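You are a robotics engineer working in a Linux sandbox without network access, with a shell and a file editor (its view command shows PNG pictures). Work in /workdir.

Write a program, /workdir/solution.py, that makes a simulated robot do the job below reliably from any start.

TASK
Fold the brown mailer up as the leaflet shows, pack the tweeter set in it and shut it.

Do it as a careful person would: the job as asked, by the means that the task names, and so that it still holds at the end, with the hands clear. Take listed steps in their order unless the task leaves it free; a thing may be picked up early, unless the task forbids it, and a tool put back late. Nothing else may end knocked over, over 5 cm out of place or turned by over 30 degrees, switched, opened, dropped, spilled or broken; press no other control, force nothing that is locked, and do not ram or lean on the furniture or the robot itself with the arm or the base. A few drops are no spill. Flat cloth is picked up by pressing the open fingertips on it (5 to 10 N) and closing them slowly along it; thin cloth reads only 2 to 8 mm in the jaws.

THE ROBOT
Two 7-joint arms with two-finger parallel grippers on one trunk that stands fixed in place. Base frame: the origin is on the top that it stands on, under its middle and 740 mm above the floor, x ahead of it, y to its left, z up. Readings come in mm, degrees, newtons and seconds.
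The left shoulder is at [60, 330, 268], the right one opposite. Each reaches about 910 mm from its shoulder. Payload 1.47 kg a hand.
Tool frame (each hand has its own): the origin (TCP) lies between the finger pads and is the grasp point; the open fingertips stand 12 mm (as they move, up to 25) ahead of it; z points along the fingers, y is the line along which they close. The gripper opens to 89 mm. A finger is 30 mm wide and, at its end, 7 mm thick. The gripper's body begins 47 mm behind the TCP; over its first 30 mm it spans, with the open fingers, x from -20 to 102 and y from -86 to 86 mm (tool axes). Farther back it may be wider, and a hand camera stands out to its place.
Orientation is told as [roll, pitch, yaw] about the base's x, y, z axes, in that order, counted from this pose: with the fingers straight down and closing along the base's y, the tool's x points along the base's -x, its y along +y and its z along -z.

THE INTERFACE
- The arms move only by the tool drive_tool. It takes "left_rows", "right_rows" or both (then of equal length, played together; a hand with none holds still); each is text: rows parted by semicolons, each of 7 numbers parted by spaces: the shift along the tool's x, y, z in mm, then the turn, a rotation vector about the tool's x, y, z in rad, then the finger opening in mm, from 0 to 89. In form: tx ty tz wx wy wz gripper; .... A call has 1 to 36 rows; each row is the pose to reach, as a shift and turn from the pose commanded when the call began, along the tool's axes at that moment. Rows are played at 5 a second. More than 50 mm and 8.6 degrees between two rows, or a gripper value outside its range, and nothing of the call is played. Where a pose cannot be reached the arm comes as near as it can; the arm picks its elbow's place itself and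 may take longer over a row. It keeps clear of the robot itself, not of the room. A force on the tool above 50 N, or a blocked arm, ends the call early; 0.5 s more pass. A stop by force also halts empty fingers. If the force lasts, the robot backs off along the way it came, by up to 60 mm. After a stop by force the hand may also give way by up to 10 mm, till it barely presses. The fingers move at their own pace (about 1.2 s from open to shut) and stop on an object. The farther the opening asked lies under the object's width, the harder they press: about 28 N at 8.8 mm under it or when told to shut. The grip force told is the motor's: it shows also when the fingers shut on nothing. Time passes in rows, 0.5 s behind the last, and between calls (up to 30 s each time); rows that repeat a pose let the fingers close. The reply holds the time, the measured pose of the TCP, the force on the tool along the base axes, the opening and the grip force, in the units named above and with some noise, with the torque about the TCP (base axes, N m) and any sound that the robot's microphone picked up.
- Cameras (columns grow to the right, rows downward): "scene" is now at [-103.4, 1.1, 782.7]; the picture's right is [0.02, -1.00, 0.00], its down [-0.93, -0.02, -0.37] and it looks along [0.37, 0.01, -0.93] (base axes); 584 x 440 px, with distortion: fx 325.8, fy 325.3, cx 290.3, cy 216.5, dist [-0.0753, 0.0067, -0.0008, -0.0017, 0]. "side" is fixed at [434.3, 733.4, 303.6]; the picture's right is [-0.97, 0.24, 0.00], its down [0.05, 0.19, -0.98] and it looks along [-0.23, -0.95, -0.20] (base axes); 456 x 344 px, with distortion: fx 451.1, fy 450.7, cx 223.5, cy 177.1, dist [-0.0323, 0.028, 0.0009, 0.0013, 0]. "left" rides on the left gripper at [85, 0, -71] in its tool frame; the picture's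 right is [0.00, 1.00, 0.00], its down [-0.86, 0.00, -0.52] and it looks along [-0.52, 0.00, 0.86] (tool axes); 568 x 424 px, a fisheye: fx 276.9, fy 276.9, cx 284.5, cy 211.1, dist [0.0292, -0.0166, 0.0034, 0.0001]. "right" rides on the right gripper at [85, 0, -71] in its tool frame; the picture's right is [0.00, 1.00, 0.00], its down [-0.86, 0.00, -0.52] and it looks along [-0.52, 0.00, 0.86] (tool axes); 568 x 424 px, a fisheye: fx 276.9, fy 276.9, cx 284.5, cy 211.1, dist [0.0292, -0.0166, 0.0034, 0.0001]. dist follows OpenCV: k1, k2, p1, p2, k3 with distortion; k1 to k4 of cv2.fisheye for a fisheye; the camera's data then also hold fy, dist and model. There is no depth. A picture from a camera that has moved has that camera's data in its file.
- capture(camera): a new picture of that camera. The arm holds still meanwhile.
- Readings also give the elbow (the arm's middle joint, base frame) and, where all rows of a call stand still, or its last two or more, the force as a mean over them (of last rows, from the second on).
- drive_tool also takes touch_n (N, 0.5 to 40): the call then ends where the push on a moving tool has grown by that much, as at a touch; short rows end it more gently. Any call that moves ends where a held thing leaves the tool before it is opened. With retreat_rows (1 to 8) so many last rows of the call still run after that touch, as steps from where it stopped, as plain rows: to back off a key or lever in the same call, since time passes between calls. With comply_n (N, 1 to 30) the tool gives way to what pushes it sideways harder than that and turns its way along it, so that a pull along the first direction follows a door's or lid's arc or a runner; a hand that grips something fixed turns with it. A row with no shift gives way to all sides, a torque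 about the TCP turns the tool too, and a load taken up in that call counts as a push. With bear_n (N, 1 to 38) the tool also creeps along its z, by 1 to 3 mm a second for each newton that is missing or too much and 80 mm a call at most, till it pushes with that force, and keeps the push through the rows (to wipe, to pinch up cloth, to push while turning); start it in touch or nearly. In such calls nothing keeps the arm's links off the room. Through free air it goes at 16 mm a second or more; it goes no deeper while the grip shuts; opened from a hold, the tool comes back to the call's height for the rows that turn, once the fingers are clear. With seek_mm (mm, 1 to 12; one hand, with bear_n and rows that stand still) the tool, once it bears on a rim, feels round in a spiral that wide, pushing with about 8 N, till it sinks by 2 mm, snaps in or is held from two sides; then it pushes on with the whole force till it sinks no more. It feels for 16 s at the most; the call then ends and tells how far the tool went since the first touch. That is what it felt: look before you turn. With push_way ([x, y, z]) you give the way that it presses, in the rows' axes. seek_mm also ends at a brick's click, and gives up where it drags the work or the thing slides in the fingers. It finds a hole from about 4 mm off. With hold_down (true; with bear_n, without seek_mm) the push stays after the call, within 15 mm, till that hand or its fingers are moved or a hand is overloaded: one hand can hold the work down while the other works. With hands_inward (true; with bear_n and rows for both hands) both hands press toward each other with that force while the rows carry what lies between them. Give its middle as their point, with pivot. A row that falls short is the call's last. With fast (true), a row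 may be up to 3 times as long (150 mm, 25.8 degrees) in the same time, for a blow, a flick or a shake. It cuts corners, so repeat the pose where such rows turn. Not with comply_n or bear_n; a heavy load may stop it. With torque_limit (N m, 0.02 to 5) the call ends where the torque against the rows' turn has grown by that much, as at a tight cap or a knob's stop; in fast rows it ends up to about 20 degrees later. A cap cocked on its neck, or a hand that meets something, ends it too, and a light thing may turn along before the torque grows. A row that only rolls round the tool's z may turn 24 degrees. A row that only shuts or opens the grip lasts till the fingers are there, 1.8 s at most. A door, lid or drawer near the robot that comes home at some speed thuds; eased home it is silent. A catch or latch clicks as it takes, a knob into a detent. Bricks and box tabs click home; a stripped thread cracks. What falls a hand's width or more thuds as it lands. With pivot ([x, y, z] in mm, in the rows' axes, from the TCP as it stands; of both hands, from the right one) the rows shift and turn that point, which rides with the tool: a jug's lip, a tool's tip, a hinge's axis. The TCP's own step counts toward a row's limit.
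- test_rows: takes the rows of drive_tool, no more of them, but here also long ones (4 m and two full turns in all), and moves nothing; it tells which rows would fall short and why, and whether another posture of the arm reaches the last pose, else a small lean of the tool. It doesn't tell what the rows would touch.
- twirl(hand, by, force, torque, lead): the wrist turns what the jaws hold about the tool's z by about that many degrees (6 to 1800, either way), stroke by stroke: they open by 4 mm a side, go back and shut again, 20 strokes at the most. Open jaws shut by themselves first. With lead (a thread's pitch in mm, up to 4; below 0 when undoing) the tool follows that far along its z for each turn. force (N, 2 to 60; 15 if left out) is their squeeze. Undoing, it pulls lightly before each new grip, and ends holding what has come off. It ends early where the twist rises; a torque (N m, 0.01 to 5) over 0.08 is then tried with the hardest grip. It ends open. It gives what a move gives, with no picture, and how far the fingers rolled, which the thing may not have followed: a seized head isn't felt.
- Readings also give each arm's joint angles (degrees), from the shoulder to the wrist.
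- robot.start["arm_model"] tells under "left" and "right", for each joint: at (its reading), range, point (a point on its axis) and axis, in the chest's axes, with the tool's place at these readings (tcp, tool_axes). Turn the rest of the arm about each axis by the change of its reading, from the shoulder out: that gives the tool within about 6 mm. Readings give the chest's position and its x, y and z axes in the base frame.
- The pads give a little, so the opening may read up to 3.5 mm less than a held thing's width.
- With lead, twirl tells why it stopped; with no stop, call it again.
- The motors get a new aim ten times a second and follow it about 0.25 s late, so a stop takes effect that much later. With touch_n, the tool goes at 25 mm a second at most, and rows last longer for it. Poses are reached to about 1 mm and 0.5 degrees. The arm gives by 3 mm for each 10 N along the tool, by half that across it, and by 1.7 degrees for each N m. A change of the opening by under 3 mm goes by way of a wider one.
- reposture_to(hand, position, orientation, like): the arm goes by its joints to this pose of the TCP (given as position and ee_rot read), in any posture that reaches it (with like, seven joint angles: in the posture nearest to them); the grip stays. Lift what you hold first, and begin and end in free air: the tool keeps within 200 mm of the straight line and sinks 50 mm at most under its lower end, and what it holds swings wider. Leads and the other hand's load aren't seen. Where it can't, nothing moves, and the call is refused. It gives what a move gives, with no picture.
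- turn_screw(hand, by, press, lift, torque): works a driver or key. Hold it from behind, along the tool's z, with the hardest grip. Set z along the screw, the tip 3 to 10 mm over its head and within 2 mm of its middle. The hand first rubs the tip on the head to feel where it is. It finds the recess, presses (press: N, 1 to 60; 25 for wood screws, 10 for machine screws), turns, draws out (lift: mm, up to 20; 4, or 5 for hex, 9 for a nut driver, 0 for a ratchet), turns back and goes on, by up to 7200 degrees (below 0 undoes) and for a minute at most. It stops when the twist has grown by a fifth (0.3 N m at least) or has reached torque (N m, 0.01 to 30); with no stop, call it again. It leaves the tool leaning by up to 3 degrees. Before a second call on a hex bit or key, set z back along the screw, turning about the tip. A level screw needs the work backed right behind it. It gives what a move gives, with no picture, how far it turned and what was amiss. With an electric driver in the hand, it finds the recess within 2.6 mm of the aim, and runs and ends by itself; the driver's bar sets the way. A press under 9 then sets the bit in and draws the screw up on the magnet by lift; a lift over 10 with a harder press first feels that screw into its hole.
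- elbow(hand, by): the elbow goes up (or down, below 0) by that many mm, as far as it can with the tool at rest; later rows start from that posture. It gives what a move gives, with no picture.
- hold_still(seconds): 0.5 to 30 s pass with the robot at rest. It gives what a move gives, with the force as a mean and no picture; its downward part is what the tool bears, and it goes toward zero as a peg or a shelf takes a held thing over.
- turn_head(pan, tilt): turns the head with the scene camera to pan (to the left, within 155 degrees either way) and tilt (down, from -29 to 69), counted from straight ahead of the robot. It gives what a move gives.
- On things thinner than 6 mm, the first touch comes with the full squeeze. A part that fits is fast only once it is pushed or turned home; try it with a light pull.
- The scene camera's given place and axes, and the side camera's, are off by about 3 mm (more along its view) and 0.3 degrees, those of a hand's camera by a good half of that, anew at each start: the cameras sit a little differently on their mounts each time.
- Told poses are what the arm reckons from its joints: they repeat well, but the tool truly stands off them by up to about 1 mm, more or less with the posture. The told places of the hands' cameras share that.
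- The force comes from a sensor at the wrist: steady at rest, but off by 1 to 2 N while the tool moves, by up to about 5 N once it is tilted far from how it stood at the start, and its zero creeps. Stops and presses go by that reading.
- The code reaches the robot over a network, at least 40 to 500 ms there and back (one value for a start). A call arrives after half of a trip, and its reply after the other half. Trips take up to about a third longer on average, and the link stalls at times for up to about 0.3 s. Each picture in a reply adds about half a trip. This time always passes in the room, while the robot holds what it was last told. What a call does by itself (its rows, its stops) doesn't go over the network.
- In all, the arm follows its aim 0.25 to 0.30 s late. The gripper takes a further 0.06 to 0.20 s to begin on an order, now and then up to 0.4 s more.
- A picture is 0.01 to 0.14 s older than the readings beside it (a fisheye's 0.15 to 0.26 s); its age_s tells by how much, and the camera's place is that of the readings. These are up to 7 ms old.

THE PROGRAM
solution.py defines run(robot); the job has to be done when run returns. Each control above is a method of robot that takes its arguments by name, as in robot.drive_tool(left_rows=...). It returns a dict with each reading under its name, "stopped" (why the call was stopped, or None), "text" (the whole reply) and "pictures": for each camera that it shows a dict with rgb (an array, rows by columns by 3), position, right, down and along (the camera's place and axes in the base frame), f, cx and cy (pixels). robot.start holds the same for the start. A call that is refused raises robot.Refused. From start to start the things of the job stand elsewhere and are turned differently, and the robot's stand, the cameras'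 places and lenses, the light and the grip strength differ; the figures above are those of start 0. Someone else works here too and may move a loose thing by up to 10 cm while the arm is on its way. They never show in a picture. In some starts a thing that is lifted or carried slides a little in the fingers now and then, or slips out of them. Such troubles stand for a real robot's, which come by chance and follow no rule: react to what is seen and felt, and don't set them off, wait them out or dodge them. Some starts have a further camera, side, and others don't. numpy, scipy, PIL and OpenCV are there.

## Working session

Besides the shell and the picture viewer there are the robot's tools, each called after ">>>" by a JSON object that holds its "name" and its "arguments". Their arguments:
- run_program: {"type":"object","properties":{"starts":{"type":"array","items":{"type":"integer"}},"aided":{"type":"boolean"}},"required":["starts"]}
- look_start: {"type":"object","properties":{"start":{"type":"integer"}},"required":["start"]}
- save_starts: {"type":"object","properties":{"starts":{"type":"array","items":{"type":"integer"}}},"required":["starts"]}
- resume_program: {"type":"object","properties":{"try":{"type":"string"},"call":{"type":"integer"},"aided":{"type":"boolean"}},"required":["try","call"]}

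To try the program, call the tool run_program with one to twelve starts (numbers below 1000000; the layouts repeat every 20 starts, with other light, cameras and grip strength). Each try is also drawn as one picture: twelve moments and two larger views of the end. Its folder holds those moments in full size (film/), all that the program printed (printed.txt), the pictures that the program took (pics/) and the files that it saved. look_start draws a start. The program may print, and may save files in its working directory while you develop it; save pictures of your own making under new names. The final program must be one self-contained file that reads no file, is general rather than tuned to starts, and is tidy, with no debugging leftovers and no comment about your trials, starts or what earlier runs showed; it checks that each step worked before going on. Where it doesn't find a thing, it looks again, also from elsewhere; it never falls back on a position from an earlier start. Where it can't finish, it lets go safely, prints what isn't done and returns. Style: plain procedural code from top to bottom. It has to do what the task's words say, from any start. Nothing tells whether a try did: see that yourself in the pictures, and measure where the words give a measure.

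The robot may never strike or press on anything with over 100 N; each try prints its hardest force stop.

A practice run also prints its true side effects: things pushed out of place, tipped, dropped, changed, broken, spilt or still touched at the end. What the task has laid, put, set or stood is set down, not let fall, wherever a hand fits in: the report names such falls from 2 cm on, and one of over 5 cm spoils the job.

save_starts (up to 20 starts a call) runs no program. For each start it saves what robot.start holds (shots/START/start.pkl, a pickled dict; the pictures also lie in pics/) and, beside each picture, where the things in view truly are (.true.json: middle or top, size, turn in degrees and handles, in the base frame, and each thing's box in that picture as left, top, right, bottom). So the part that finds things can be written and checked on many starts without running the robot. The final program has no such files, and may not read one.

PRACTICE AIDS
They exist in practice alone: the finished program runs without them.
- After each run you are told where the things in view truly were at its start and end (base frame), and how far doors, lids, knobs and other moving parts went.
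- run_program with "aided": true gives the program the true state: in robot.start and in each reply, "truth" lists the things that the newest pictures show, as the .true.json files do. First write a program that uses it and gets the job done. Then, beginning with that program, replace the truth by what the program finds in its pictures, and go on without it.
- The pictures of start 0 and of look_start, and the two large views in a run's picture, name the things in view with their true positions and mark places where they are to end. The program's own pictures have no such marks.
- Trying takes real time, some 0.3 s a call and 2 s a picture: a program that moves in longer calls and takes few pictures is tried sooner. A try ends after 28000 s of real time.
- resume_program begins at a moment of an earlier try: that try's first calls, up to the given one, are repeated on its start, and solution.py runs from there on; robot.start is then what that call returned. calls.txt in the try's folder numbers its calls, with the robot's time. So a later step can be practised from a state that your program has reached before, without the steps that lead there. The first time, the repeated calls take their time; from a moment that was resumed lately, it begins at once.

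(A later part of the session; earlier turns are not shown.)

```bash
cd /workdir; ls; ls dev; wc -l dev/p*.py; cat dev/p1.py
```

```text
__pycache__
dev
m0.png
m10.png
pics
runs
shots
solution.py
start0
v.png
v2.png
__pycache__
arm.py
assist.py
cam.py
dry.py
ed.py
geo.py
kin.py
kin0.py
last
lg
lg2
lib.py
main.py
mk
mont.py
old_p3_cage.py
ops.py
p1.py
p2.py
p3.py
p4.py
p9.py
rs
shim.py
t1.py
t2.py
t3.py
t4.py
t5.py
t6.py
t7.py
top.py
tr
x1.py
x2.py
x3.py
xr.py
  460 dev/p1.py
  234 dev/p2.py
  231 dev/p3.py
  424 dev/p4.py
   71 dev/p9.py
 1420 total
"""Fold the mailer, pack the tweeter set in it and shut it.

Units are mm, degrees and newtons. The mailer's frame has its origin under the middle of the base panel,
x to the right, y toward the lid and z up; s = +1 or -1 names its right or left side.
A pose is (TCP position, tool axes, finger opening) in the robot's base frame; None keeps that part.
"""
import contextlib
import itertools

import cv2
import numpy as np
from scipy.spatial.transform import Rotation

HANDS = ("left", "right")
OTHER = {"left": "right", "right": "left"}
SIDE = {"left": 1, "right": -1}
UP = np.array([0.0, 0.0, 1.0])
STRAIGHT_DOWN = np.diag([-1.0, 1.0, -1.0])
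TRAVEL_Z = 272  # the TCP clears the upright lid at this height
REST_ROLL = 100

# Places (x, y, yaw) of the mailer at which both arms reach the work.
FLAT_STATION = np.array([208.0, -145.0, 0.0])
SIDE_STATION = {1: np.array([230.0, 50.0, -90.0]), -1: np.array([230.0, -50.0, -90.0])}

# The robot's own posts as (x, y, radius, height), and a hand as balls (x, y, z, radius) in its tool frame.
POSTS = np.array([[0, 0, 50, 62], [45, 0, 30, 92], [-15, 0, 25, 900], [60, 330, 63, 20], [60, -330, 63, 20],
                  [60, 330, 52, 330], [60, -330, 52, 330]], float)
SHUT_HAND = np.array([[0, 0, 10, 17], [0, 0, -25, 30], [0, 0, -70, 52], [0, 0, -135, 52], [0, 0, -200, 45],
                      [93, 0, -82, 24]], float)
OPEN_HAND = np.vstack([SHUT_HAND, [[0, y * s, z, r] for s in (1, -1) for y, z, r in ((46, 0, 15), (68, -50, 22))]])


def rectangle(x0, x1, y0, y1):
    return [(x0, y0), (x1, y0), (x1, y1), (x0, y1)]


def blank_panels():
    """The die-cut blank: name -> (parent, point on the crease, axis of the crease, outline)."""
    flap = [(82.5, 219.2), (82.5, 248), (77, 260), (65, 265)]
    panels = {
        "base": (None, None, None, rectangle(-98.3, 98.3, -56.5, 56.5)),
        "front": ("base", (0, -56.5, 0), (-1, 0, 0), rectangle(-95, 95, -109.7, -56.5)),
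        "back": ("base", (0, 56.5, 0), (1, 0, 0), rectangle(-95, 95, 56.5, 109.3)),
        "lid": ("back", (0, 109.3, 0), (1, 0, 0), rectangle(-87, 87, 109.3, 219.2)),
        "flap": ("lid", (0, 219.2, 0), (1, 0, 0), flap + [(-x, y) for x, y in reversed(flap)]),
    }
    ear = [(95, 58), (147.5, 58), (147.5, 90), (124, 104), (95, 106)]
    for s in (1, -1):
        for name, parent, crease, outline in (
                ("front ear", "front", 95, [(x, -y) for x, y in ear]),
                ("back ear", "back", 95, ear),
                ("outer", "base", 98.3, rectangle(98.3, 151.3, -56, 56)),
                ("top", ("outer", s), 151.3, rectangle(151.3, 158, -53.5, 53.5)),
                ("inner", ("top", s), 158, [(158, -53), (208.5, -50.5), (208.5, 50.5), (158, 53)]),
                ("wing", "lid", 87, [(87, 111), (100, 116), (122, 138), (132, 158), (132, 196), (87, 215)])):
            panels[name, s] = (parent, (s * crease, 0, 0), (0, -s, 0), [(s * x, y) for x, y in outline])
    return panels


def rim_points(outline):
    """Points along an outline, and the outline's direction at each."""
    corners = np.array([(x, y, 0.0) for x, y in outline])
    points, ways = [], []
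    for a, b in zip(corners, np.roll(corners, -1, axis=0)):
        length = np.linalg.norm(b - a)
        shares = np.linspace(0.02, 0.98, int(length / 7) + 2)
        points += [a + (b - a) * u for u in shares]
        ways += [(b - a) / length] * len(shares)
    return np.array(points), np.array(ways)


PANELS = blank_panels()
RIMS = {name: rim_points(panel[3]) for name, panel in PANELS.items()}
RIM_ENDS = np.cumsum([len(points) for points, _ in RIMS.values()])[:-1]
HINGES = [name for name in PANELS if name != "base"]
PLACE = ["x", "y", "yaw"]

BOT = {}    # the robot, its last readings, and what each hand was last told
MODEL = {}  # the mailer's place and hinge angles, and the corrections of the hand cameras' mounts
ROOM = {}   # what is known of the table and of the tweeter set


class Mishap(Exception):
    """A step went wrong and may be tried again."""


class Unfinished(Exception):
    """A step could not be done."""


# ---------------------------------------------------------------- geometry

def rot(axis, angle):
    axis = np.eye(3)["xyz".index(axis)] if isinstance(axis, str) else np.asarray(axis, float)
    return cv2.Rodrigues(axis * np.radians(angle))[0]


def cos(angle):
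    return np.cos(np.radians(angle))


def sin(angle):
    return np.sin(np.radians(angle))


def wrap(angle):
    return (angle + 180) % 360 - 180


def turn_between(a, b):
    return Rotation.from_matrix(a.T @ b).as_rotvec()


def blend(a, b, share):
    return a @ cv2.Rodrigues(turn_between(a, b) * share)[0]


def axes(z, x):
    """Tool axes with the fingers along z and the camera toward x."""
    z = np.asarray(z, float) / np.linalg.norm(z)
    x = np.asarray(x, float) - z * (z @ x)
    x /= np.linalg.norm(x)
    return np.column_stack([x, np.cross(z, x), z])


def upright(camera, lean=(0, 0)):
    """Tool axes with the fingers down, the camera toward (x, y) and the wrist leaning toward +x and +y."""
    return axes([*-np.tan(np.radians(lean)), -1], [*camera, 0])


def reach_of(opening):
    """How far the fingertips stand ahead of the TCP at this opening."""
    return np.sqrt(55 ** 2 - (opening / 2 - 9) ** 2) - 30


def place():
    return np.array([MODEL[key] for key in PLACE])


def world_way(way):
    return rot("z", MODEL["yaw"]) @ np.asarray(way, float)


def local_way(way):
    return rot("z", -MODEL["yaw"]) @ np.asarray(way, float)


def local_point(point):
    return local_way(np.subtract(point, [MODEL["x"], MODEL["y"], 0]))


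def panel_frames(model):
    """The turn and shift that take each panel from the flat blank to its place in the mailer's frame."""
    frames = {"base": (np.eye(3), 1.5 * UP)}
    for name in HINGES:
        parent, crease, axis, _ = PANELS[name]
        (turn, origin), fold = frames[parent], rot(axis, model[name])
        frames[name] = (turn @ fold, origin + turn @ (crease - fold @ crease))
    return frames


def on_panel(name, x, y):
    """Where a point of the flat blank is now, in the mailer's frame."""
    turn, origin = panel_frames(MODEL)[name]
    return turn @ [x, y, 0] + origin


def stands_at(station, mm=13, deg=5):
    return np.linalg.norm(place()[:2] - station[:2]) < mm and abs(wrap(MODEL["yaw"] - station[2])) < deg


def at(point, tool, opening=0, spot=(0, 0, 0), frame=None):
    """The pose that puts the fingertips' middle (or a spot beside it) on a point of the mailer or another frame."""
    x, y, yaw = place() if frame is None else frame
    turn = rot("z", yaw)
    return turn @ (point - tool @ (np.array([0, 0, reach_of(opening)]) + spot)) + [x, y, 0], turn @ tool, opening


def side_at(point, tool, way):
    """The pose that puts the lower edge of the shut fingers' narrow side, the one facing way, on a point."""
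    return at(point, tool, 0, (15 * np.sign(tool[:2, 0] @ way), 0, 0))


def pinch_at(point, tool, opening, frame=None):
    """The pose, at an opening, from which the fingertips shut on a point."""
    return at(point, tool, frame=frame)[:2] + (opening,)


def moved(pose, way):
    return pose[0] + world_way(way), pose[1], pose[2]


def in_frames(points, frames):
    """The base frame's x and y of points that ride in each of many frames (x, y, yaw)."""
    c, s = cos(frames[..., 2:]), sin(frames[..., 2:])
    return (frames[..., :1] + c * points[:, 0] - s * points[:, 1],
            frames[..., 1:2] + s * points[:, 0] + c * points[:, 1])


# ---------------------------------------------------------------- moving

def measured(hand):
    reading = BOT["reading"]
    turn = Rotation.from_euler("xyz", reading[hand + "_ee_rot"], degrees=True).as_matrix()
    return np.array(reading[hand + "_position"], float), turn @ STRAIGHT_DOWN


def width(hand):
    return BOT["reading"][hand + "_grip_width"]


def carrying(hand):
    return aim(hand)[2] < 45 and 50 < width(hand) < 61


def clicked():
    return any(line.startswith("heard") and "click" in line for line in BOT["reading"]["text"].splitlines())


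def fingertips(hand):
    position, tool = measured(hand)
    return local_point(position + tool[:, 2] * reach_of(width(hand)))


def force(hand):
    return local_way(BOT["reading"][hand + "_wrist_force"])


def aim(hand):
    return BOT["aim"][hand]


def set_aim(hand, position, tool):
    BOT["aim"][hand] = (position, tool, aim(hand)[2])


def wait(seconds):
    BOT["reading"] = BOT["robot"].hold_still(seconds=seconds)


def in_steps(ways, mm, deg):
    """Cut the hands' ways into rows that run together and keep within the step sizes."""
    now = {hand: aim(hand) for hand in ways}
    rows = {hand: [] for hand in ways}
    for poses in zip(*ways.values()):
        goal = {hand: tuple(old if new is None else new for old, new in zip(now[hand], pose))
                for hand, pose in zip(ways, poses)}
        count = max(max(np.linalg.norm(goal[hand][0] - now[hand][0]) / mm,
                        np.degrees(np.linalg.norm(turn_between(now[hand][1], goal[hand][1]))) / deg)
                    for hand in ways)
        count = max(1, int(np.ceil(count - 1e-6)))
        for hand in ways:
            (p, tool, g), (q, end, h) = now[hand], goal[hand]
            rows[hand] += [(p + (q - p) * u, blend(tool, end, u), g + (h - g) * u)
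                           for u in np.arange(1, count + 1) / count]
        now = goal
    return rows


def rows_text(hand, rows):
    origin, frame, _ = aim(hand)
    return "; ".join("%.2f %.2f %.2f %.5f %.5f %.5f %.1f" % (*frame.T @ (p - origin), *turn_between(frame, tool), g)
                     for p, tool, g in rows)


def nearest_on(line, position):
    """The index of the row that a stopped hand was heading for, and the pose on its line where it stands."""
    best = None
    for index, (a, b) in enumerate(zip(line, line[1:])):
        step = b[0] - a[0]
        share = np.clip((position - a[0]) @ step / (step @ step + 1e-9), 0, 1)
        miss = np.linalg.norm(a[0] + step * share - position)
        if best is None or miss < best[0]:
            best = (miss, index, (a[0] + step * share, blend(a[1], b[1], share), b[2]))
    return best[1:]


def drive(ways, mm=40, deg=8, loaded=False, **options):
    """Move hands through lists of poses together. Tells whether a touch (touch_n) ended the move."""
    rows = in_steps(ways, mm, deg)
    while left := min(len(way) for way in rows.values()):
        count = min([left, 36] + [index for hand in rows for index, row in enumerate(rows[hand][:36])
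                                  if np.linalg.norm(turn_between(aim(hand)[1], row[1])) > 2.8])
        reply = BOT["robot"].drive_tool(**{hand + "_rows": rows_text(hand, rows[hand][:count]) for hand in rows},
                                        **options)
        BOT["reading"] = reply
        stop = reply["stopped"]
        if not stop:
            for hand in rows:
                BOT["aim"][hand] = rows[hand][count - 1]
                if hand + " hand out of reach" in reply["text"]:
                    short = np.linalg.norm(measured(hand)[0] - aim(hand)[0])
                    if short > 2:
                        set_aim(hand, *measured(hand))
                    if short > 6:
                        raise Mishap("the %s hand fell %.0f mm short" % (hand, short))
        else:
            touched = "as much as was asked" in stop
            done = 0
            for hand in rows:
                index, BOT["aim"][hand] = nearest_on([aim(hand)] + rows[hand][:count], measured(hand)[0])
                done = max(done, index)
                if not touched:
                    set_aim(hand, *measured(hand))
            if touched:
                return True
            if loaded or "held thing left" not in stop:
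                raise Mishap(stop.split(";")[0])
            count = min(done + 1, left - 1)
        rows = in_steps({hand: rows[hand][count:] for hand in rows}, 48, 8.5)
    return False


def go(hand, *poses, **options):
    return drive({hand: poses}, **options)


def shift(hand, way, **options):
    return go(hand, moved(aim(hand), way), **options)


def grip(hand, opening):
    go(hand, (None, None, opening))


def outward(hand, position, fingers):
    """The way from an arm's base to its wrist, as x + iy."""
    return complex(*(position - 247 * fingers)[:2]) - complex(60, 330 * SIDE[hand])


def lean_and_roll(hand, pose):
    """A pose's lean as a rotation vector, and how far its camera is turned outward from the arm's own direction."""
    position, tool, _ = pose
    axis = np.cross(-UP, tool[:, 2])
    lean = axis / max(np.linalg.norm(axis), 1e-9) * np.arccos(np.clip(-tool[2, 2], -1, 1))
    camera = complex(*(cv2.Rodrigues(-lean)[0] @ tool[:, 0])[:2])
    return lean, SIDE[hand] * np.angle(camera / outward(hand, position, tool[:, 2]), deg=True)


def rolled(hand, out, roll):
    camera = out * np.exp(1j * np.radians(SIDE[hand] * roll))
    return upright((camera.real, camera.imag))


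def flight(hand, start, pose):
    """Poses from a start to a pose that keep the wrist and the camera off the arm's own base."""
    (lean0, roll0), (lean1, roll1) = lean_and_roll(hand, start), lean_and_roll(hand, pose)
    count = int(max(abs(roll1 - roll0) / 31, np.linalg.norm(pose[0] - start[0]) / 78)) + 1
    poses = []
    for u in np.arange(1, count) / count:
        position = start[0] + (pose[0] - start[0]) * u
        lean = cv2.Rodrigues(lean0 + (lean1 - lean0) * u)[0]
        out = outward(hand, position, -lean[:, 2])
        position[:2] += np.array([out.real, out.imag]) * max(0, 225 / abs(out) - 1)
        poses.append((position, lean @ rolled(hand, out, roll0 + (roll1 - roll0) * u), pose[2]))
    return poses + [pose]


def rest_pose(hand, roll=REST_ROLL, opening=89):
    """A hand's place beside the work, from where its camera sees it."""
    position = np.array([300.0, 290 * SIDE[hand], 280])
    return position, rolled(hand, outward(hand, position, -UP), roll), opening


def reposture(hand, pose):
    """Go to a high pose by the joints, into a posture with the elbow turned a little inward."""
    position, tool, _ = pose
    roll = lean_and_roll(hand, pose)[1]
    elbow = max(8, 14 + 0.13 * roll)
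    BOT["reading"] = BOT["robot"].reposture_to(
        hand=hand, position=[float(v) for v in position],
        orientation=[float(v) for v in Rotation.from_matrix(tool @ STRAIGHT_DOWN).as_euler("xyz", degrees=True)],
        like=[float(v) for v in (-9 - 0.8 * elbow, -52, elbow, 146, 0.8 * elbow, 87, roll - 0.9 * elbow)])
    set_aim(hand, *measured(hand))


def resting(hand):
    return np.linalg.norm(aim(hand)[0] - rest_pose(hand)[0]) < 5


def travel(hand, pose, height=TRAVEL_Z):
    """Go up, across and down to a pose. A long roll would swing the elbow, so it is done by the joints, at the rest."""
    def fly(goal):
        position, tool, opening = aim(hand)
        top = (np.r_[position[:2], max(height, position[2])], tool, opening)
        go(hand, top, *flight(hand, top, (np.r_[goal[0][:2], max(height, goal[0][2])], *goal[1:])), goal, goal)
        set_aim(hand, *measured(hand))

    now, then = lean_and_roll(hand, aim(hand))[1], lean_and_roll(hand, pose)[1]
    if abs(then - now) > 125:
        if not resting(hand):
            fly(rest_pose(hand, np.clip(now, -140, 140), aim(hand)[2]))
        reposture(hand, rest_pose(hand, np.clip(then, -140, 140)))
    fly(pose)


def come_in(hand, pose, offset, height=TRAVEL_Z):
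    """Travel to an offset from a pose and go the rest of the way with care."""
    travel(hand, moved(pose, offset), height)
    if go(hand, pose, mm=5, touch_n=7):
        raise Mishap("the %s hand met something on its way in" % hand)


def bear(hand, newtons, aside=(0, 0, 0)):
    """Press straight down, and keep pressing after the call."""
    position, tool, opening = aim(hand)
    position = position + world_way(aside)
    BOT["holder"] = hand
    BOT["reading"] = BOT["robot"].drive_tool(
        **{hand + "_rows": rows_text(hand, [(position, tool, opening)] * 5)},
        bear_n=newtons, hold_down=True, push_way=[float(v) for v in tool.T @ -UP])
    if BOT["reading"]["stopped"]:
        set_aim(hand, *measured(hand))
    else:
        set_aim(hand, np.r_[position[:2], measured(hand)[0][2] - 0.3 * newtons], tool)


def rest(hand):
    """Take a hand to its rest, and set its elbow right."""
    with contextlib.suppress(Mishap):
        if not resting(hand):
            travel(hand, rest_pose(hand))
    astray = abs(BOT["reading"][hand + "_joint angles"][2] - 27) + abs(lean_and_roll(hand, aim(hand))[1] - REST_ROLL)
    if astray > 16 or not resting(hand):
        reposture(hand, rest_pose(hand))


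def release(hand):
    """Take a hand off the work. What it carries is set down first, and what it pinches is let go."""
    if aim(hand)[2] + 1.5 < width(hand):
        if carrying(hand):
            shift(hand, -UP * (aim(hand)[0][2] - 22), mm=4, touch_n=4)
        grip(hand, min(89, width(hand) + 27))
    elif BOT["holder"] == hand:
        shift(hand, 14 * UP, mm=5)
    if BOT["holder"] == hand:
        BOT["holder"] = None
    position, tool, _ = aim(hand)
    if position[2] < TRAVEL_Z - 30:
        away = position - tool[:, 2] * 25
        go(hand, (away, None, None), mm=12)
        go(hand, (np.r_[away[:2], TRAVEL_Z], None, None), (None, None, None))
        set_aim(hand, *measured(hand))


def freest_first():
    """The hands, beginning with the one whose rest lies farther from the other hand."""
    return sorted(HANDS, key=lambda hand: -np.linalg.norm(rest_pose(hand)[0] - aim(OTHER[hand])[0]))


def withdraw():
    """Bring both hands to rest: the one that holds the mailer down lets go last."""
    if BOT["holder"]:
        release(OTHER[BOT["holder"]])
        rest(OTHER[BOT["holder"]])
    for hand in HANDS:
        release(hand)
    for hand in freest_first():
        rest(hand)
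```

```bash
cd /workdir; cat dev/p2.py
```

```text
# ---------------------------------------------------------------- seeing

def project(view, points, model=MODEL):
    """Pixels of base frame points in a hand's fisheye picture."""
    mount = np.array([model["mount", view["hand"], index] for index in range(6)])
    turn = cv2.Rodrigues(np.radians(mount[3:]))[0] @ np.array([view["right"], view["down"], view["along"]])
    x, y, z = np.moveaxis((points - np.asarray(view["position"])) @ turn.T + mount[:3], -1, 0)
    radius = np.hypot(x, y) + 1e-9
    angle = np.minimum(np.arctan2(radius, z), 1.6)
    scale = angle * np.polyval([*view["dist"][3::-1], 1], angle ** 2) / radius
    return np.stack([x * scale * view["f"] + view["cx"], y * scale * view["fy"] + view["cy"]], -1)


def sample(image, pixels):
    pixels = pixels.astype(np.float32)
    return cv2.remap(image, pixels[..., 0], pixels[..., 1], cv2.INTER_LINEAR)


def read_view(picture, hand, other_pose):
    """Sort a picture's pixels into card, table and other background; the hands count as none of them."""
    rgb = cv2.GaussianBlur(picture["rgb"].astype(np.float32), (0, 0), 0.8)
    rows, columns = rgb.shape[:2]
    gripper_white = rgb[-14:, 2 * columns // 5:3 * columns // 5].mean((0, 1))
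    rgb *= gripper_white.mean() / gripper_white
    total = rgb.sum(2)
    view = dict(picture, hand=hand, red=rgb[..., 0].copy(), brown=(rgb[..., 0] - rgb[..., 2]) / (total + 30))
    unhidden = np.ones((rows, columns), np.uint8)
    unhidden[-55:] = 0
    for x, y, z, radius in np.vstack([SHUT_HAND[2:], [[0, 0, -100, 55], [0, 0, -260, 60]]]):
        centre = other_pose[0] + other_pose[1] @ [x, y, z]
        distance = np.linalg.norm(centre - view["position"])
        cv2.circle(unhidden, [int(v) for v in project(view, centre)], int(1.2 * view["f"] * radius / distance), 0, -1)
    card = view["brown"] > 0.06
    table = (rgb[..., 1] - rgb[..., 0]) / (total + 30) > 0.04
    light = (total > 0.9 * np.median(total[table | card])) & (unhidden > 0) & ~card
    view["table"] = table.astype(np.float32)
    view["known"] = (unhidden & (total > 15)).astype(np.float32)
    view["behind"] = (table | light).astype(np.float32)
    view["vote"] = card - view["behind"]
    return view


def capture(hand):
    return read_view(BOT["robot"].capture(camera=hand)["pictures"][hand], hand, measured(OTHER[hand]))


def rim(model):
    """Points on the panels' rims on both faces of the card, and points a little further along the rims."""
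    frames = panel_frames(model)
    points = np.concatenate([np.array([points + 1.5 * UP, points - 1.5 * UP, points + 1.5 * UP + ways])
                             @ frames[name][0].T + frames[name][1] for name, (points, ways) in RIMS.items()], axis=1)
    return points @ rot("z", model["yaw"]).T + [model["x"], model["y"], 0]


def silhouette(view, pixels):
    mask = np.zeros(view["vote"].shape, np.uint8)
    for face in np.round(pixels[:2] * 16).astype(np.int32):
        for outline in np.split(face, RIM_ENDS):
            cv2.fillPoly(mask, [outline], 1, shift=4)
    return mask


def overlap(views, model):
    points = rim(model)[:2]
    return sum(view["vote"][silhouette(view, project(view, points, model)) > 0].sum() for view in views)


def search(views, spread):
    """Move the model step by step to where its silhouette covers the most card and the least background."""
    start = dict(MODEL)

    def merit(model):
        return overlap(views, model) - 40 * sum(((model[key] - start[key]) / size) ** 2 for key, size in spread.items())

    best = merit(MODEL)
    for share in (1, 0.5, 1, 0.25, 0.5, 0.12):
        for key, size in spread.items():
            for step in (size * share, -size * share):
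                while abs(step) > 0.7 and (trial := merit({**MODEL, key: MODEL[key] + step})) > best:
                    MODEL[key] += step
                    best = trial
    return best


def edge_marks(view, reach):
    """For the rim points on the silhouette: (face, index, outward normal, the card's edge nearby), and their count."""
    pixels = project(view, rim(MODEL))
    mask = cv2.morphologyEx(silhouette(view, pixels), cv2.MORPH_CLOSE, np.ones((3, 3))).astype(np.float32)
    normal = (pixels[2] - pixels[0])[:, ::-1] * [1, -1]
    normal /= np.linalg.norm(normal, axis=1, keepdims=True) + 1e-9

    def across(image, origin, distances):
        return sample(image, origin[:, None] + normal[:, None] * np.asarray(distances)[:, None])

    sides = across(mask, (pixels[0] + pixels[1]) / 2, [-3, 3])
    normal[sides[:, 1] > sides[:, 0]] *= -1
    face = (((pixels[1] - pixels[0]) * normal).sum(1) > 0).astype(int)
    index = np.arange(len(face))
    origin = pixels[face, index]
    inside, near, far = across(mask, origin, [-2, 1.8, 4.5]).T
    in_sight = np.abs(across(view["vote"], origin, [-3, 3])).min(1) > 0.5
    outermost = (inside > 0.5) & (near < 0.5) & (far < 0.5) & in_sight
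    offsets = np.arange(-reach, reach + 0.1, 0.25)
    drop = across(view["brown"], origin, offsets - 1) - across(view["brown"], origin, offsets + 1)
    drop *= (across(view["vote"], origin, offsets - 2) > 0.5) & (across(view["behind"], origin, offsets + 2) > 0.5)
    offset = offsets[np.argmax(drop * (1 - 0.2 * np.abs(offsets) / reach), axis=1)]
    found = outermost & (drop.max(1) > 0.03)
    return (face[found], index[found], normal[found], (origin + normal * offset[:, None])[found]), outermost.sum()


def refine(views, spread, start):
    """Fit the model to the card's edges. Tells the share of the silhouette in sight that then lies on an edge."""
    keys, sizes = list(spread), np.array(list(spread.values()), float)
    for reach in (7, 5, 3, 3):
        marks, counts = zip(*(edge_marks(view, reach) for view in views))

        def misses(model):
            points = rim(model)
            return np.concatenate([((project(view, points[face, index], model) - edge) * normal).sum(1)
                                   for view, (face, index, normal, edge) in zip(views, marks)])

        miss = misses(MODEL)
        slopes = np.column_stack([(misses({**MODEL, key: MODEL[key] + 0.05}) - miss) / 0.05 for key in keys])
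        astray = np.array([MODEL[key] - start[key] for key in keys])
        step = np.zeros(len(keys))
        for _ in range(5):
            weighted = slopes.T / (1 + ((miss + slopes @ step) / (reach / 4)) ** 2)
            step = -np.linalg.solve(weighted @ slopes + np.diag(4 / sizes ** 2), weighted @ miss + 4 * astray / sizes ** 2)
        for key, change in zip(keys, step):
            MODEL[key] += change
    return (np.abs(miss + slopes @ step) < 1.5).sum() / max(sum(counts), 60)


def table_grid(step, height=0):
    """Points above the table, with x along the columns and y along the rows."""
    return np.stack(np.meshgrid(np.arange(-200, 600, step), np.arange(-560, 560, step), [height]), -1)[:, :, 0]


def find_blank(views):
    """Search the whole table for the flat blank."""
    grid = table_grid(5)
    votes = np.pad(sum(sample(view["vote"], project(view, grid)) for view in views).clip(-1, 1), 56)
    best = (-np.inf,)
    for yaw in range(-180, 180, 4):
        shape = np.zeros((113, 113), np.float32)
        for *_, outline in PANELS.values():
            cv2.fillPoly(shape, [np.round(outline @ rot("z", yaw)[:2, :2].T / 5 + 56).astype(np.int32)], 1)
        _, score, _, (column, row) = cv2.minMaxLoc(cv2.matchTemplate(votes, shape, cv2.TM_CCORR))
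        best = max(best, (score, *grid[row, column, :2], yaw))
    MODEL.update(zip(PLACE, map(float, best[1:])))
    return refine(views, {"x": 10, "y": 10, "yaw": 4}, dict(MODEL))


def fit(views, outcome):
    """Bring the model up to date. outcome gives the angles expected of the hinges that were worked."""
    before = dict(MODEL)
    loose = {"x": 8, "y": 8, "yaw": 3, **dict.fromkeys(outcome, 12)}
    options = []
    for share in (1, 0.6, 0.25, 0) if outcome else (0,):
        start = {**before, **{name: before[name] + (angle - before[name]) * share for name, angle in outcome.items()}}
        MODEL.update(start)
        options.append((search(views, loose) + 150 * share, start, dict(MODEL)))
    _, start, best = max(options, key=lambda option: option[0])
    MODEL.update(best)
    spread = {**{name: 4 for name in HINGES if abs(MODEL[name]) > 1}, **loose}
    if refine(views, spread, start) > 0.6:
        return True
    MODEL.update(start)
    spread = {**{key: 3 * size for key, size in spread.items()}, "x": 40, "y": 40, "yaw": 12}
    search(views, spread)
    return refine(views, spread, start) > 0.45


def look(outcome=None):
    """Look at the mailer from the hands' rests; a hand that holds it stays where it is."""
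    if holder := BOT["holder"]:
        hand = OTHER[holder]
        rest(hand)
        before = dict(MODEL)
        if fit([capture(hand)], outcome or {}):
            return
        MODEL.update(before)
    withdraw()
    fit([capture(hand) for hand in HANDS], outcome or {})
    if holder:
        raise Mishap("the mailer couldn't be made out beside the hand that held it")


def note_table(views):
    """Map what stands on the table, apart from the robot's own posts."""
    grid = table_grid(10)
    for view in views:
        pixels = project(view, grid)
        ROOM["table"] |= sample(view["table"], pixels) > 0.5
        ROOM["free"] |= ROOM["table"] | (sample(view["vote"], pixels) > 0.5)
        ROOM["seen"] |= sample(view["known"], pixels) > 0.5
    table = grid[cv2.erode(ROOM["table"].astype(np.uint8), np.ones((3, 3))) > 0]
    ROOM["far edge"] = table[:, 0].max() + 10
    taken = (grid >= table.min(0)).all(2) & (grid <= table.max(0)).all(2) & ROOM["seen"] & ~ROOM["free"]
    for x, y, radius, _ in POSTS:
        taken &= np.hypot(grid[..., 0] - x, grid[..., 1] - y) > radius + 25
    ROOM["taken"] = cv2.morphologyEx(taken.astype(np.uint8), cv2.MORPH_OPEN, np.ones((3, 3))) > 0


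def map_at(name, x, y):
    rows, columns = ROOM[name].shape
    return ROOM[name][np.clip(np.round(y / 10 + 56).astype(int), 0, rows - 1),
                      np.clip(np.round(x / 10 + 20).astype(int), 0, columns - 1)]


def match_tweeter(views, centre, size, step, yaws, height):
    """The best match of the tweeter set's face (white, with two black discs) as (score, x, y, yaw)."""
    x, y = np.meshgrid(np.arange(-72, 72.1, step), np.arange(-33, 33.1, step))
    face = np.where((np.abs(x) < 67.5) & (np.abs(y) < 28.5), 1, 0.35) * (np.hypot(np.abs(x) - 33, y) > 24.5)
    best = (-1.0, 0, 0, 0)
    for yaw in yaws:
        ticks = np.arange(-size - 72, size + 72, step)
        grid = np.stack(np.meshgrid(ticks, ticks, [height]), -1)[:, :, 0] @ rot("z", yaw).T + [*centre, 0]
        for view in views:
            scores = cv2.matchTemplate(np.sqrt(sample(view["red"], project(view, grid)) + 5),
                                       face.astype(np.float32), cv2.TM_CCOEFF_NORMED)
            _, score, _, (column, row) = cv2.minMaxLoc(scores)
            spot = grid[row, column] + rot("z", yaw) @ [72, 33, 0]
            best = max(best, (score, spot[0], spot[1], yaw))
    return best


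def find_tweeter(views, centre=(160, 0), size=460, height=30):
    """The tweeter set's place (x, y, yaw) within size of a centre, or None."""
    _, x, y, yaw = match_tweeter(views, centre, size, 3, range(-90, 90, 8), height)
    score, x, y, yaw = match_tweeter(views, (x, y), 10, 1, range(yaw - 7, yaw + 8), height)
    return np.array([x, y, yaw]) if score > 0.65 else None
```

```bash
cd /workdir; cat dev/p3.py dev/p9.py
```

```text
# ---------------------------------------------------------------- setting the things out

def lookout(hand):
    """The pose from which a hand's camera sees its own half of the table."""
    return np.array([300.0, 240 * SIDE[hand], 300]), upright((1, 0), (12, 0)), 89


def survey():
    """Find the blank and the tweeter set, and map the table; further views follow where one is missing."""
    for hand in freest_first():
        reposture(hand, lookout(hand))
    drive({hand: [lookout(hand)] * 2 for hand in HANDS})
    views = [capture(hand) for hand in HANDS]
    withdraw()
    for y, camera in ((0, None), (130, (0.5, -1)), (300, (-0.6, 1))):
        for hand in HANDS if camera else ():
            travel(hand, (np.array([320.0, y * SIDE[hand], 300]), upright((camera[0], camera[1] * SIDE[hand])), 89))
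        views += [capture(hand) for hand in HANDS]
        ROOM["tweeter"] = find_tweeter(views)
        if ROOM["tweeter"] is not None and find_blank(views) > 0.5:
            note_table(views)
            withdraw()
            return
    raise Unfinished("finding the mailer and the tweeter set")


def elbow_room(hand, pose, frames, balls):
    """How much room a hand has, in a pose that rides in each of many frames; below 0 it doesn't fit."""
    position, tool, _ = pose
    centres = position + np.vstack([balls[:, :3], [0, 0, -247], [100, 0, -247]]) @ tool.T
    x, y = in_frames(centres, frames)
    wrist, camera = x[..., -2] + 1j * y[..., -2], x[..., -1] + 1j * y[..., -1]
    out = wrist - complex(60, 330 * SIDE[hand])
    room = np.minimum(np.abs(out) - 215, 160 - np.abs(np.angle((camera - wrist) / out, deg=True)))
    for post_x, post_y, radius, height in POSTS:
        low = np.flatnonzero(centres[:-2, 2] - balls[:, 3] < height)
        gaps = np.hypot(x[..., low] - post_x, y[..., low] - post_y) - balls[low, 3]
        room = np.minimum(room, gaps.min(-1, initial=999) - radius - 8)
    return room


def tweeter_grasp(hand, start, routes):
    """The most comfortable hold that takes the tweeter set from start along one of the routes: (point, tool, route)."""
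    options = []
    for route, camera, lean, offset in itertools.product(routes, (1, -1), (0, 12, -12, 24, -24, 34, -34), (0, 20, -20)):
        point, tool = np.array([offset, 0, 9 + 15 * abs(sin(lean))]), upright((camera, 0), (lean, 0))
        room = elbow_room(hand, at(point, tool, 57, frame=(0, 0, 0)), np.array([start, *route]), OPEN_HAND).min()
        options.append((min(room, 10) * 3 - abs(lean) / 3 - abs(offset) / 2 - abs(wrap(route[-1][2] - start[2])) / 60,
                        point, tool, route))
    return max(options, key=lambda option: option[0])[1:]


def holding_pose(point, tool, frame, height, opening=35):
    return at(point + height * UP, tool, 57, frame=frame)[:2] + (opening,)


def spot_tweeter(hand, height=30):
    """Look for the tweeter set under a hand."""
    last = ROOM["tweeter"]
    seen = find_tweeter([capture(hand)], last[:2], 130, height)
    if seen is None:
        raise Mishap("the tweeter set is out of sight")
    seen[2] = last[2] + wrap(2 * (seen[2] - last[2])) / 2
    ROOM["tweeter"] = seen
    return np.linalg.norm(seen - last)


def take_tweeter(hand, routes):
    """Grip the tweeter set after a last look from just above it, and lift it a little. Gives (point, tool, route)."""
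    for _ in range(4):
        point, tool, route = tweeter_grasp(hand, ROOM["tweeter"], routes)
        hover = holding_pose(point, tool, ROOM["tweeter"], 75, 82)
        travel(hand, hover, TRAVEL_Z if np.linalg.norm(hover[0] - aim(hand)[0]) > 130 else hover[0][2])
        if spot_tweeter(hand) < 10:
            break
    if go(hand, *[holding_pose(point, tool, ROOM["tweeter"], height, 82) for height in (55, 0)], mm=5, touch_n=6):
        raise Mishap("the fingers came down on the tweeter set")
    grip(hand, 35)
    shift(hand, 10 * UP, mm=5, loaded=True)
    if not carrying(hand):
        raise Mishap("the fingers missed the tweeter set")
    return point, tool, route


def set_down(hand, point, tool, frame, opening):
    """Lower the held tweeter set till it stands, and let go. Tells whether it got down."""
    ROOM["tweeter"] = np.array(frame)
    floor = holding_pose(point, tool, frame, -4)
    go(hand, floor, mm=4, touch_n=4, loaded=True)
    if aim(hand)[0][2] > floor[0][2] + 24:
        return False
    grip(hand, opening)
    shift(hand, 75 * UP, mm=20)
    return True


def parking_place(hand):
    """A place for the tweeter set on a hand's side, clear of the work and of other things."""
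    outline = np.array(list(itertools.product(range(-50, 51, 25), (-25, 0, 25))))
    places = np.array([(x, y * SIDE[hand], 0.0) for y in (345, 375, 405) for x in (240, 225, 210)])
    x, y = in_frames(outline, places)
    beside_tweeter = np.hypot(x - ROOM["tweeter"][0], y - ROOM["tweeter"][1]) < 110
    return places[np.argmax((map_at("table", x, y) | beside_tweeter & (x < ROOM["far edge"])).mean(1))]


def park_tweeter():
    """Move the tweeter set out of the way, just above the table."""
    hand = ROOM["packer"]
    spot = parking_place(hand)
    point, tool, (goal,) = take_tweeter(hand, [[spot], [spot + [0, 0, 180]]])
    go(hand, *flight(hand, aim(hand), holding_pose(point, tool, goal, 10)), mm=20, deg=6, loaded=True)
    set_down(hand, point, tool, goal, 85)
    spot_tweeter(hand)


def tweeter_parked():
    x, y, yaw = ROOM["tweeter"]
    return y * SIDE[ROOM["packer"]] - 68 * abs(sin(yaw)) > 322 and 190 < x < 270


def check_tweeter():
    """Find the tweeter set again, near its last place or else anywhere."""
    withdraw()
    views = []
    for _ in range(2):
        views += [capture(hand) for hand in HANDS]
        for centre, size in ((ROOM["tweeter"][:2], 130), ((160, 0), 460)):
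            seen = find_tweeter(views, centre, size)
            if seen is not None:
                ROOM["tweeter"] = seen
                withdraw()
                return
        for hand in HANDS:
            travel(hand, lookout(hand))
    raise Unfinished("finding the tweeter set again")


def drag_pose(hand, point, height=0):
    """The shut fingers leaning forward, with their lowest corner on a point (x + iy) of the table."""
    tool = upright((0.5, 0.87 * SIDE[hand]), (22, 0))
    return at([point.real, point.imag, height], tool, 0, [*-np.sign(tool[2, :2]) * [15, 7], 0], (0, 0, 0))


def drag_paths(points, frames):
    """The ways of fingers that set out from points (x + iy) and drag the blank through frames, and whether
    they stay on it. It follows them for about half of their way, as it slips under them and on the table alike."""
    def on_blank(point, frame):
        local = (point - complex(*frame[:2])) / np.exp(1j * np.radians(frame[2]))
        x, y = np.abs(local.real), local.imag
        return (x < 74) & (np.abs(y - 78) < 172) | (x < 132) & (np.abs(y) < 78) | (x < 190) & (np.abs(y) < 36)

    path, stays = [points], on_blank(points, frames[0])
    for a, b in zip(frames, frames[1:]):
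        ridden = complex(*b[:2]) + (path[-1] - complex(*a[:2])) * np.exp(1j * np.radians(b[2] - a[2]))
        path.append(path[-1] + (ridden - path[-1]) / 0.55)
        for share in (0.75, 1.2):
            stays &= on_blank(path[-1], frames[0] + (b - frames[0]) * share)
    return np.array(path), stays


def plan_drag():
    """The two fingers' ways for the drag that takes the blank nearest to its station without sweeping into things."""
    grid = table_grid(10)
    crowded = cv2.dilate(ROOM["taken"].astype(np.uint8), np.ones((15, 15))) > 0
    for hand in HANDS:
        ROOM[hand] = (elbow_room(hand, drag_pose(hand, 0j), grid, SHUT_HAND) > 15) & ~crowded \
            & (grid[..., 0] > 60) & (grid[..., 0] < ROOM["far edge"] - 15)
    start, outline = place(), np.vstack([points[::3] for points, _ in RIMS.values()])
    ends = np.array([start + (FLAT_STATION - start) * [u, u, v] + [dx, dy, 0] for u in (1, 0.6, 0.3, 0)
                     for v in (1, 0.75, 0.5, 0.35, 0.2, 0) for dx in (0, 40, -40) for dy in (0, 50, -50)])
    frames = start + (ends - start)[:, None] * np.linspace(0, 1.15, 8)[:, None]
    x, y = in_frames(outline, frames)
    swept = (map_at("taken", x, y) | (np.hypot(x - ROOM["tweeter"][0], y - ROOM["tweeter"][1]) < 45)).sum(2)
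    overhang = in_frames(np.array([[0, 55]]), ends)[0][:, 0] - max(ROOM["far edge"] - 70, FLAT_STATION[0] + 1)
    cost = np.linalg.norm((ends - FLAT_STATION) * [1, 1, 3], axis=1) + 15 * (swept.max(1) - swept[:, 0]) + 5 * overhang.clip(0)
    points = (grid[::2, ::2, 0] + 1j * grid[::2, ::2, 1])[(ROOM["left"] | ROOM["right"])[::2, ::2]]
    for end in ends[np.argsort(cost)]:
        if np.linalg.norm((end - start) * [1, 1, 3]) < 10:
            continue
        paths, stays = drag_paths(points, np.linspace(start, end, 29))
        left, right = (paths[:, stays & map_at(hand, paths.real, paths.imag).all(0)] for hand in HANDS)
        apart = left[::7, :, None] - right[::7, None]
        room = np.minimum(apart.imag.min(0) - 85, np.abs(apart[0]) - 160)
        if room.size and room.max() > 0:
            a, b = np.unravel_index((np.minimum(room, 50) - np.abs(apart[0]) / 100).argmax(), room.shape)
            return {"left": left[:, a], "right": right[:, b]}
    raise Unfinished("reaching the blank with both hands")


def slide_blank():
    """Press on the flat blank with both hands and drag it toward its station."""
    paths, rows = plan_drag(), {}
    for hand in HANDS:
        travel(hand, drag_pose(hand, paths[hand][0], 14), 190)
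        go(hand, drag_pose(hand, paths[hand][0], -2), mm=2, touch_n=2)
    for hand in HANDS:
        position, tool, _ = aim(hand)
        ways = np.pad(paths[hand] - paths[hand][0], (5, 1), "edge")
        rows[hand + "_rows"] = rows_text(hand, [(position + [way.real, way.imag, 0], tool, 0) for way in ways])
    BOT["reading"] = BOT["robot"].drive_tool(**rows, bear_n=9)
    for hand in HANDS:
        set_aim(hand, *measured(hand))
    drive({hand: [moved(aim(hand), 25 * UP)] for hand in HANDS}, mm=8)
    check_blank()


def check_blank():
    withdraw()
    views = [capture(hand) for hand in HANDS]
    if find_blank(views) < 0.5:
        survey()
    note_table(views)
    return views


def calibrate():
    """Work out how the hand cameras sit on their mounts, from views of the flat blank from several sides."""
    for _ in range(3):
        views = check_blank()
        for hand in HANDS:
            for x, y, camera in ((275, 30 * SIDE[hand] - 40, (1, 0)), (215, 40 * SIDE[hand] - 40, (-1, 0))):
                travel(hand, (np.array([x, y, 280.0]), upright(camera), 89))
                views.append(capture(hand))
            rest(hand)
        start = {**MODEL, **{key: 0.0 for key in MODEL if key[0] == "mount"}}
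        spread = {key: 2.5 if key[2] < 3 else 0.25 for key in MODEL if key[0] == "mount"}
        if refine(views, {**spread, "x": 10, "y": 10, "yaw": 4}, start) > 0.8:
            return
        MODEL.update(start)


# ---------------------------------------------------------------- the job

def step(what, action, done, outcome=None, check=look, tries=3):
    """Do a step till a look at its result shows it done. outcome: the angles that it should leave the hinges at."""
    for _ in range(tries):
        if done():
            return
        try:
            action()
            if outcome:
                look(outcome)
        except (Mishap, BOT["robot"].Refused) as trouble:
            print("%s: %s; trying again" % (what, trouble))
            for _ in range(3):
                with contextlib.suppress(Mishap, BOT["robot"].Refused):
                    withdraw()
                    check(*[outcome] if outcome else [])
                    break
    if not done():
        raise Unfinished(what)


def begin(robot):
    BOT.update(robot=robot, reading=robot.start, holder=None)
    BOT["aim"] = {hand: (*measured(hand), min(89, max(0, width(hand)))) for hand in HANDS}
    MODEL.update({key: 0.0 for key in PLACE + HINGES})
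    MODEL.update({("mount", hand, index): 0.0 for hand in HANDS for index in range(6)})
    ROOM.update({name: np.zeros(table_grid(10).shape[:2], bool) for name in ("table", "free", "seen")})


def set_out():
    survey()
    ROOM["packer"] = "left" if ROOM["tweeter"][1] > MODEL["y"] else "right"
    step("moving the tweeter set aside", park_tweeter, tweeter_parked, check=check_tweeter, tries=4)
    check_blank()
    step("bringing the blank within reach", slide_blank, lambda: stands_at(FLAT_STATION), check=check_blank, tries=12)
    calibrate()


def fold_up(last):
    """The leaflet's steps in their order. last is the side that is rolled last."""
    step("folding the front wall up", fold_front, lambda: MODEL["front"] > 78,
         {"front": 87, ("front ear", 1): -28, ("front ear", -1): -28})
    step("raising the tuck flap", raise_flap, lambda: MODEL["flap"] > 45, {"flap": 61})
    step("raising the back wall", raise_back, lambda: MODEL["back"] > 55, {"back": 66, "lid": 4, "flap": 2})
    step("setting the back wall upright", lambda: press_back(last), lambda: MODEL["back"] > 80,
         {"back": 88, "lid": 3, "flap": 5, ("back ear", 1): -14, ("back ear", -1): -14})
    for s, (ear, end) in itertools.product((last, -last), (("back ear", 1), ("front ear", -1))):
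        step("folding a %s in" % ear, lambda: fold_ear(s, end), lambda: MODEL[ear, s] > 65, {(ear, s): 85})
    for s in (-last, last):
        step("rolling a side wall", lambda: roll_side(s), lambda: ROOM.get(("latched", s)) and MODEL["outer", s] > 80,
             {("outer", s): 89.5, ("top", s): 80.5, ("inner", s): 98.5, ("back ear", s): 90, ("front ear", s): 90})
    for s in (last, -last):
        step("folding a wing in", lambda: fold_wing(s), lambda: MODEL["wing", s] > 80, {("wing", s): 95})
    step("folding the tuck flap", lambda: fold_tuck(-last), lambda: MODEL["flap"] > 45, {"flap": 59, "lid": -22, "back": 83})


def run(robot):
    begin(robot)
    try:
        set_out()
        side = -SIDE[ROOM["packer"]]
        fold_up(side)
        step("packing the tweeter set", lambda: pack_tweeter(side), tweeter_packed, check=check_tweeter, tries=4)
        step("shutting the lid", lambda: shut_lid(side), lambda: MODEL["back"] + MODEL["lid"] > 172,
             {"lid": 93, "back": 87, "flap": 86})
        print("The tweeter set is packed and the mailer is shut.")
    except (Unfinished, Mishap, robot.Refused) as trouble:
        print("Not done: %s, and what follows it." % trouble)
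        with contextlib.suppress(Mishap, robot.Refused):
            withdraw()
```

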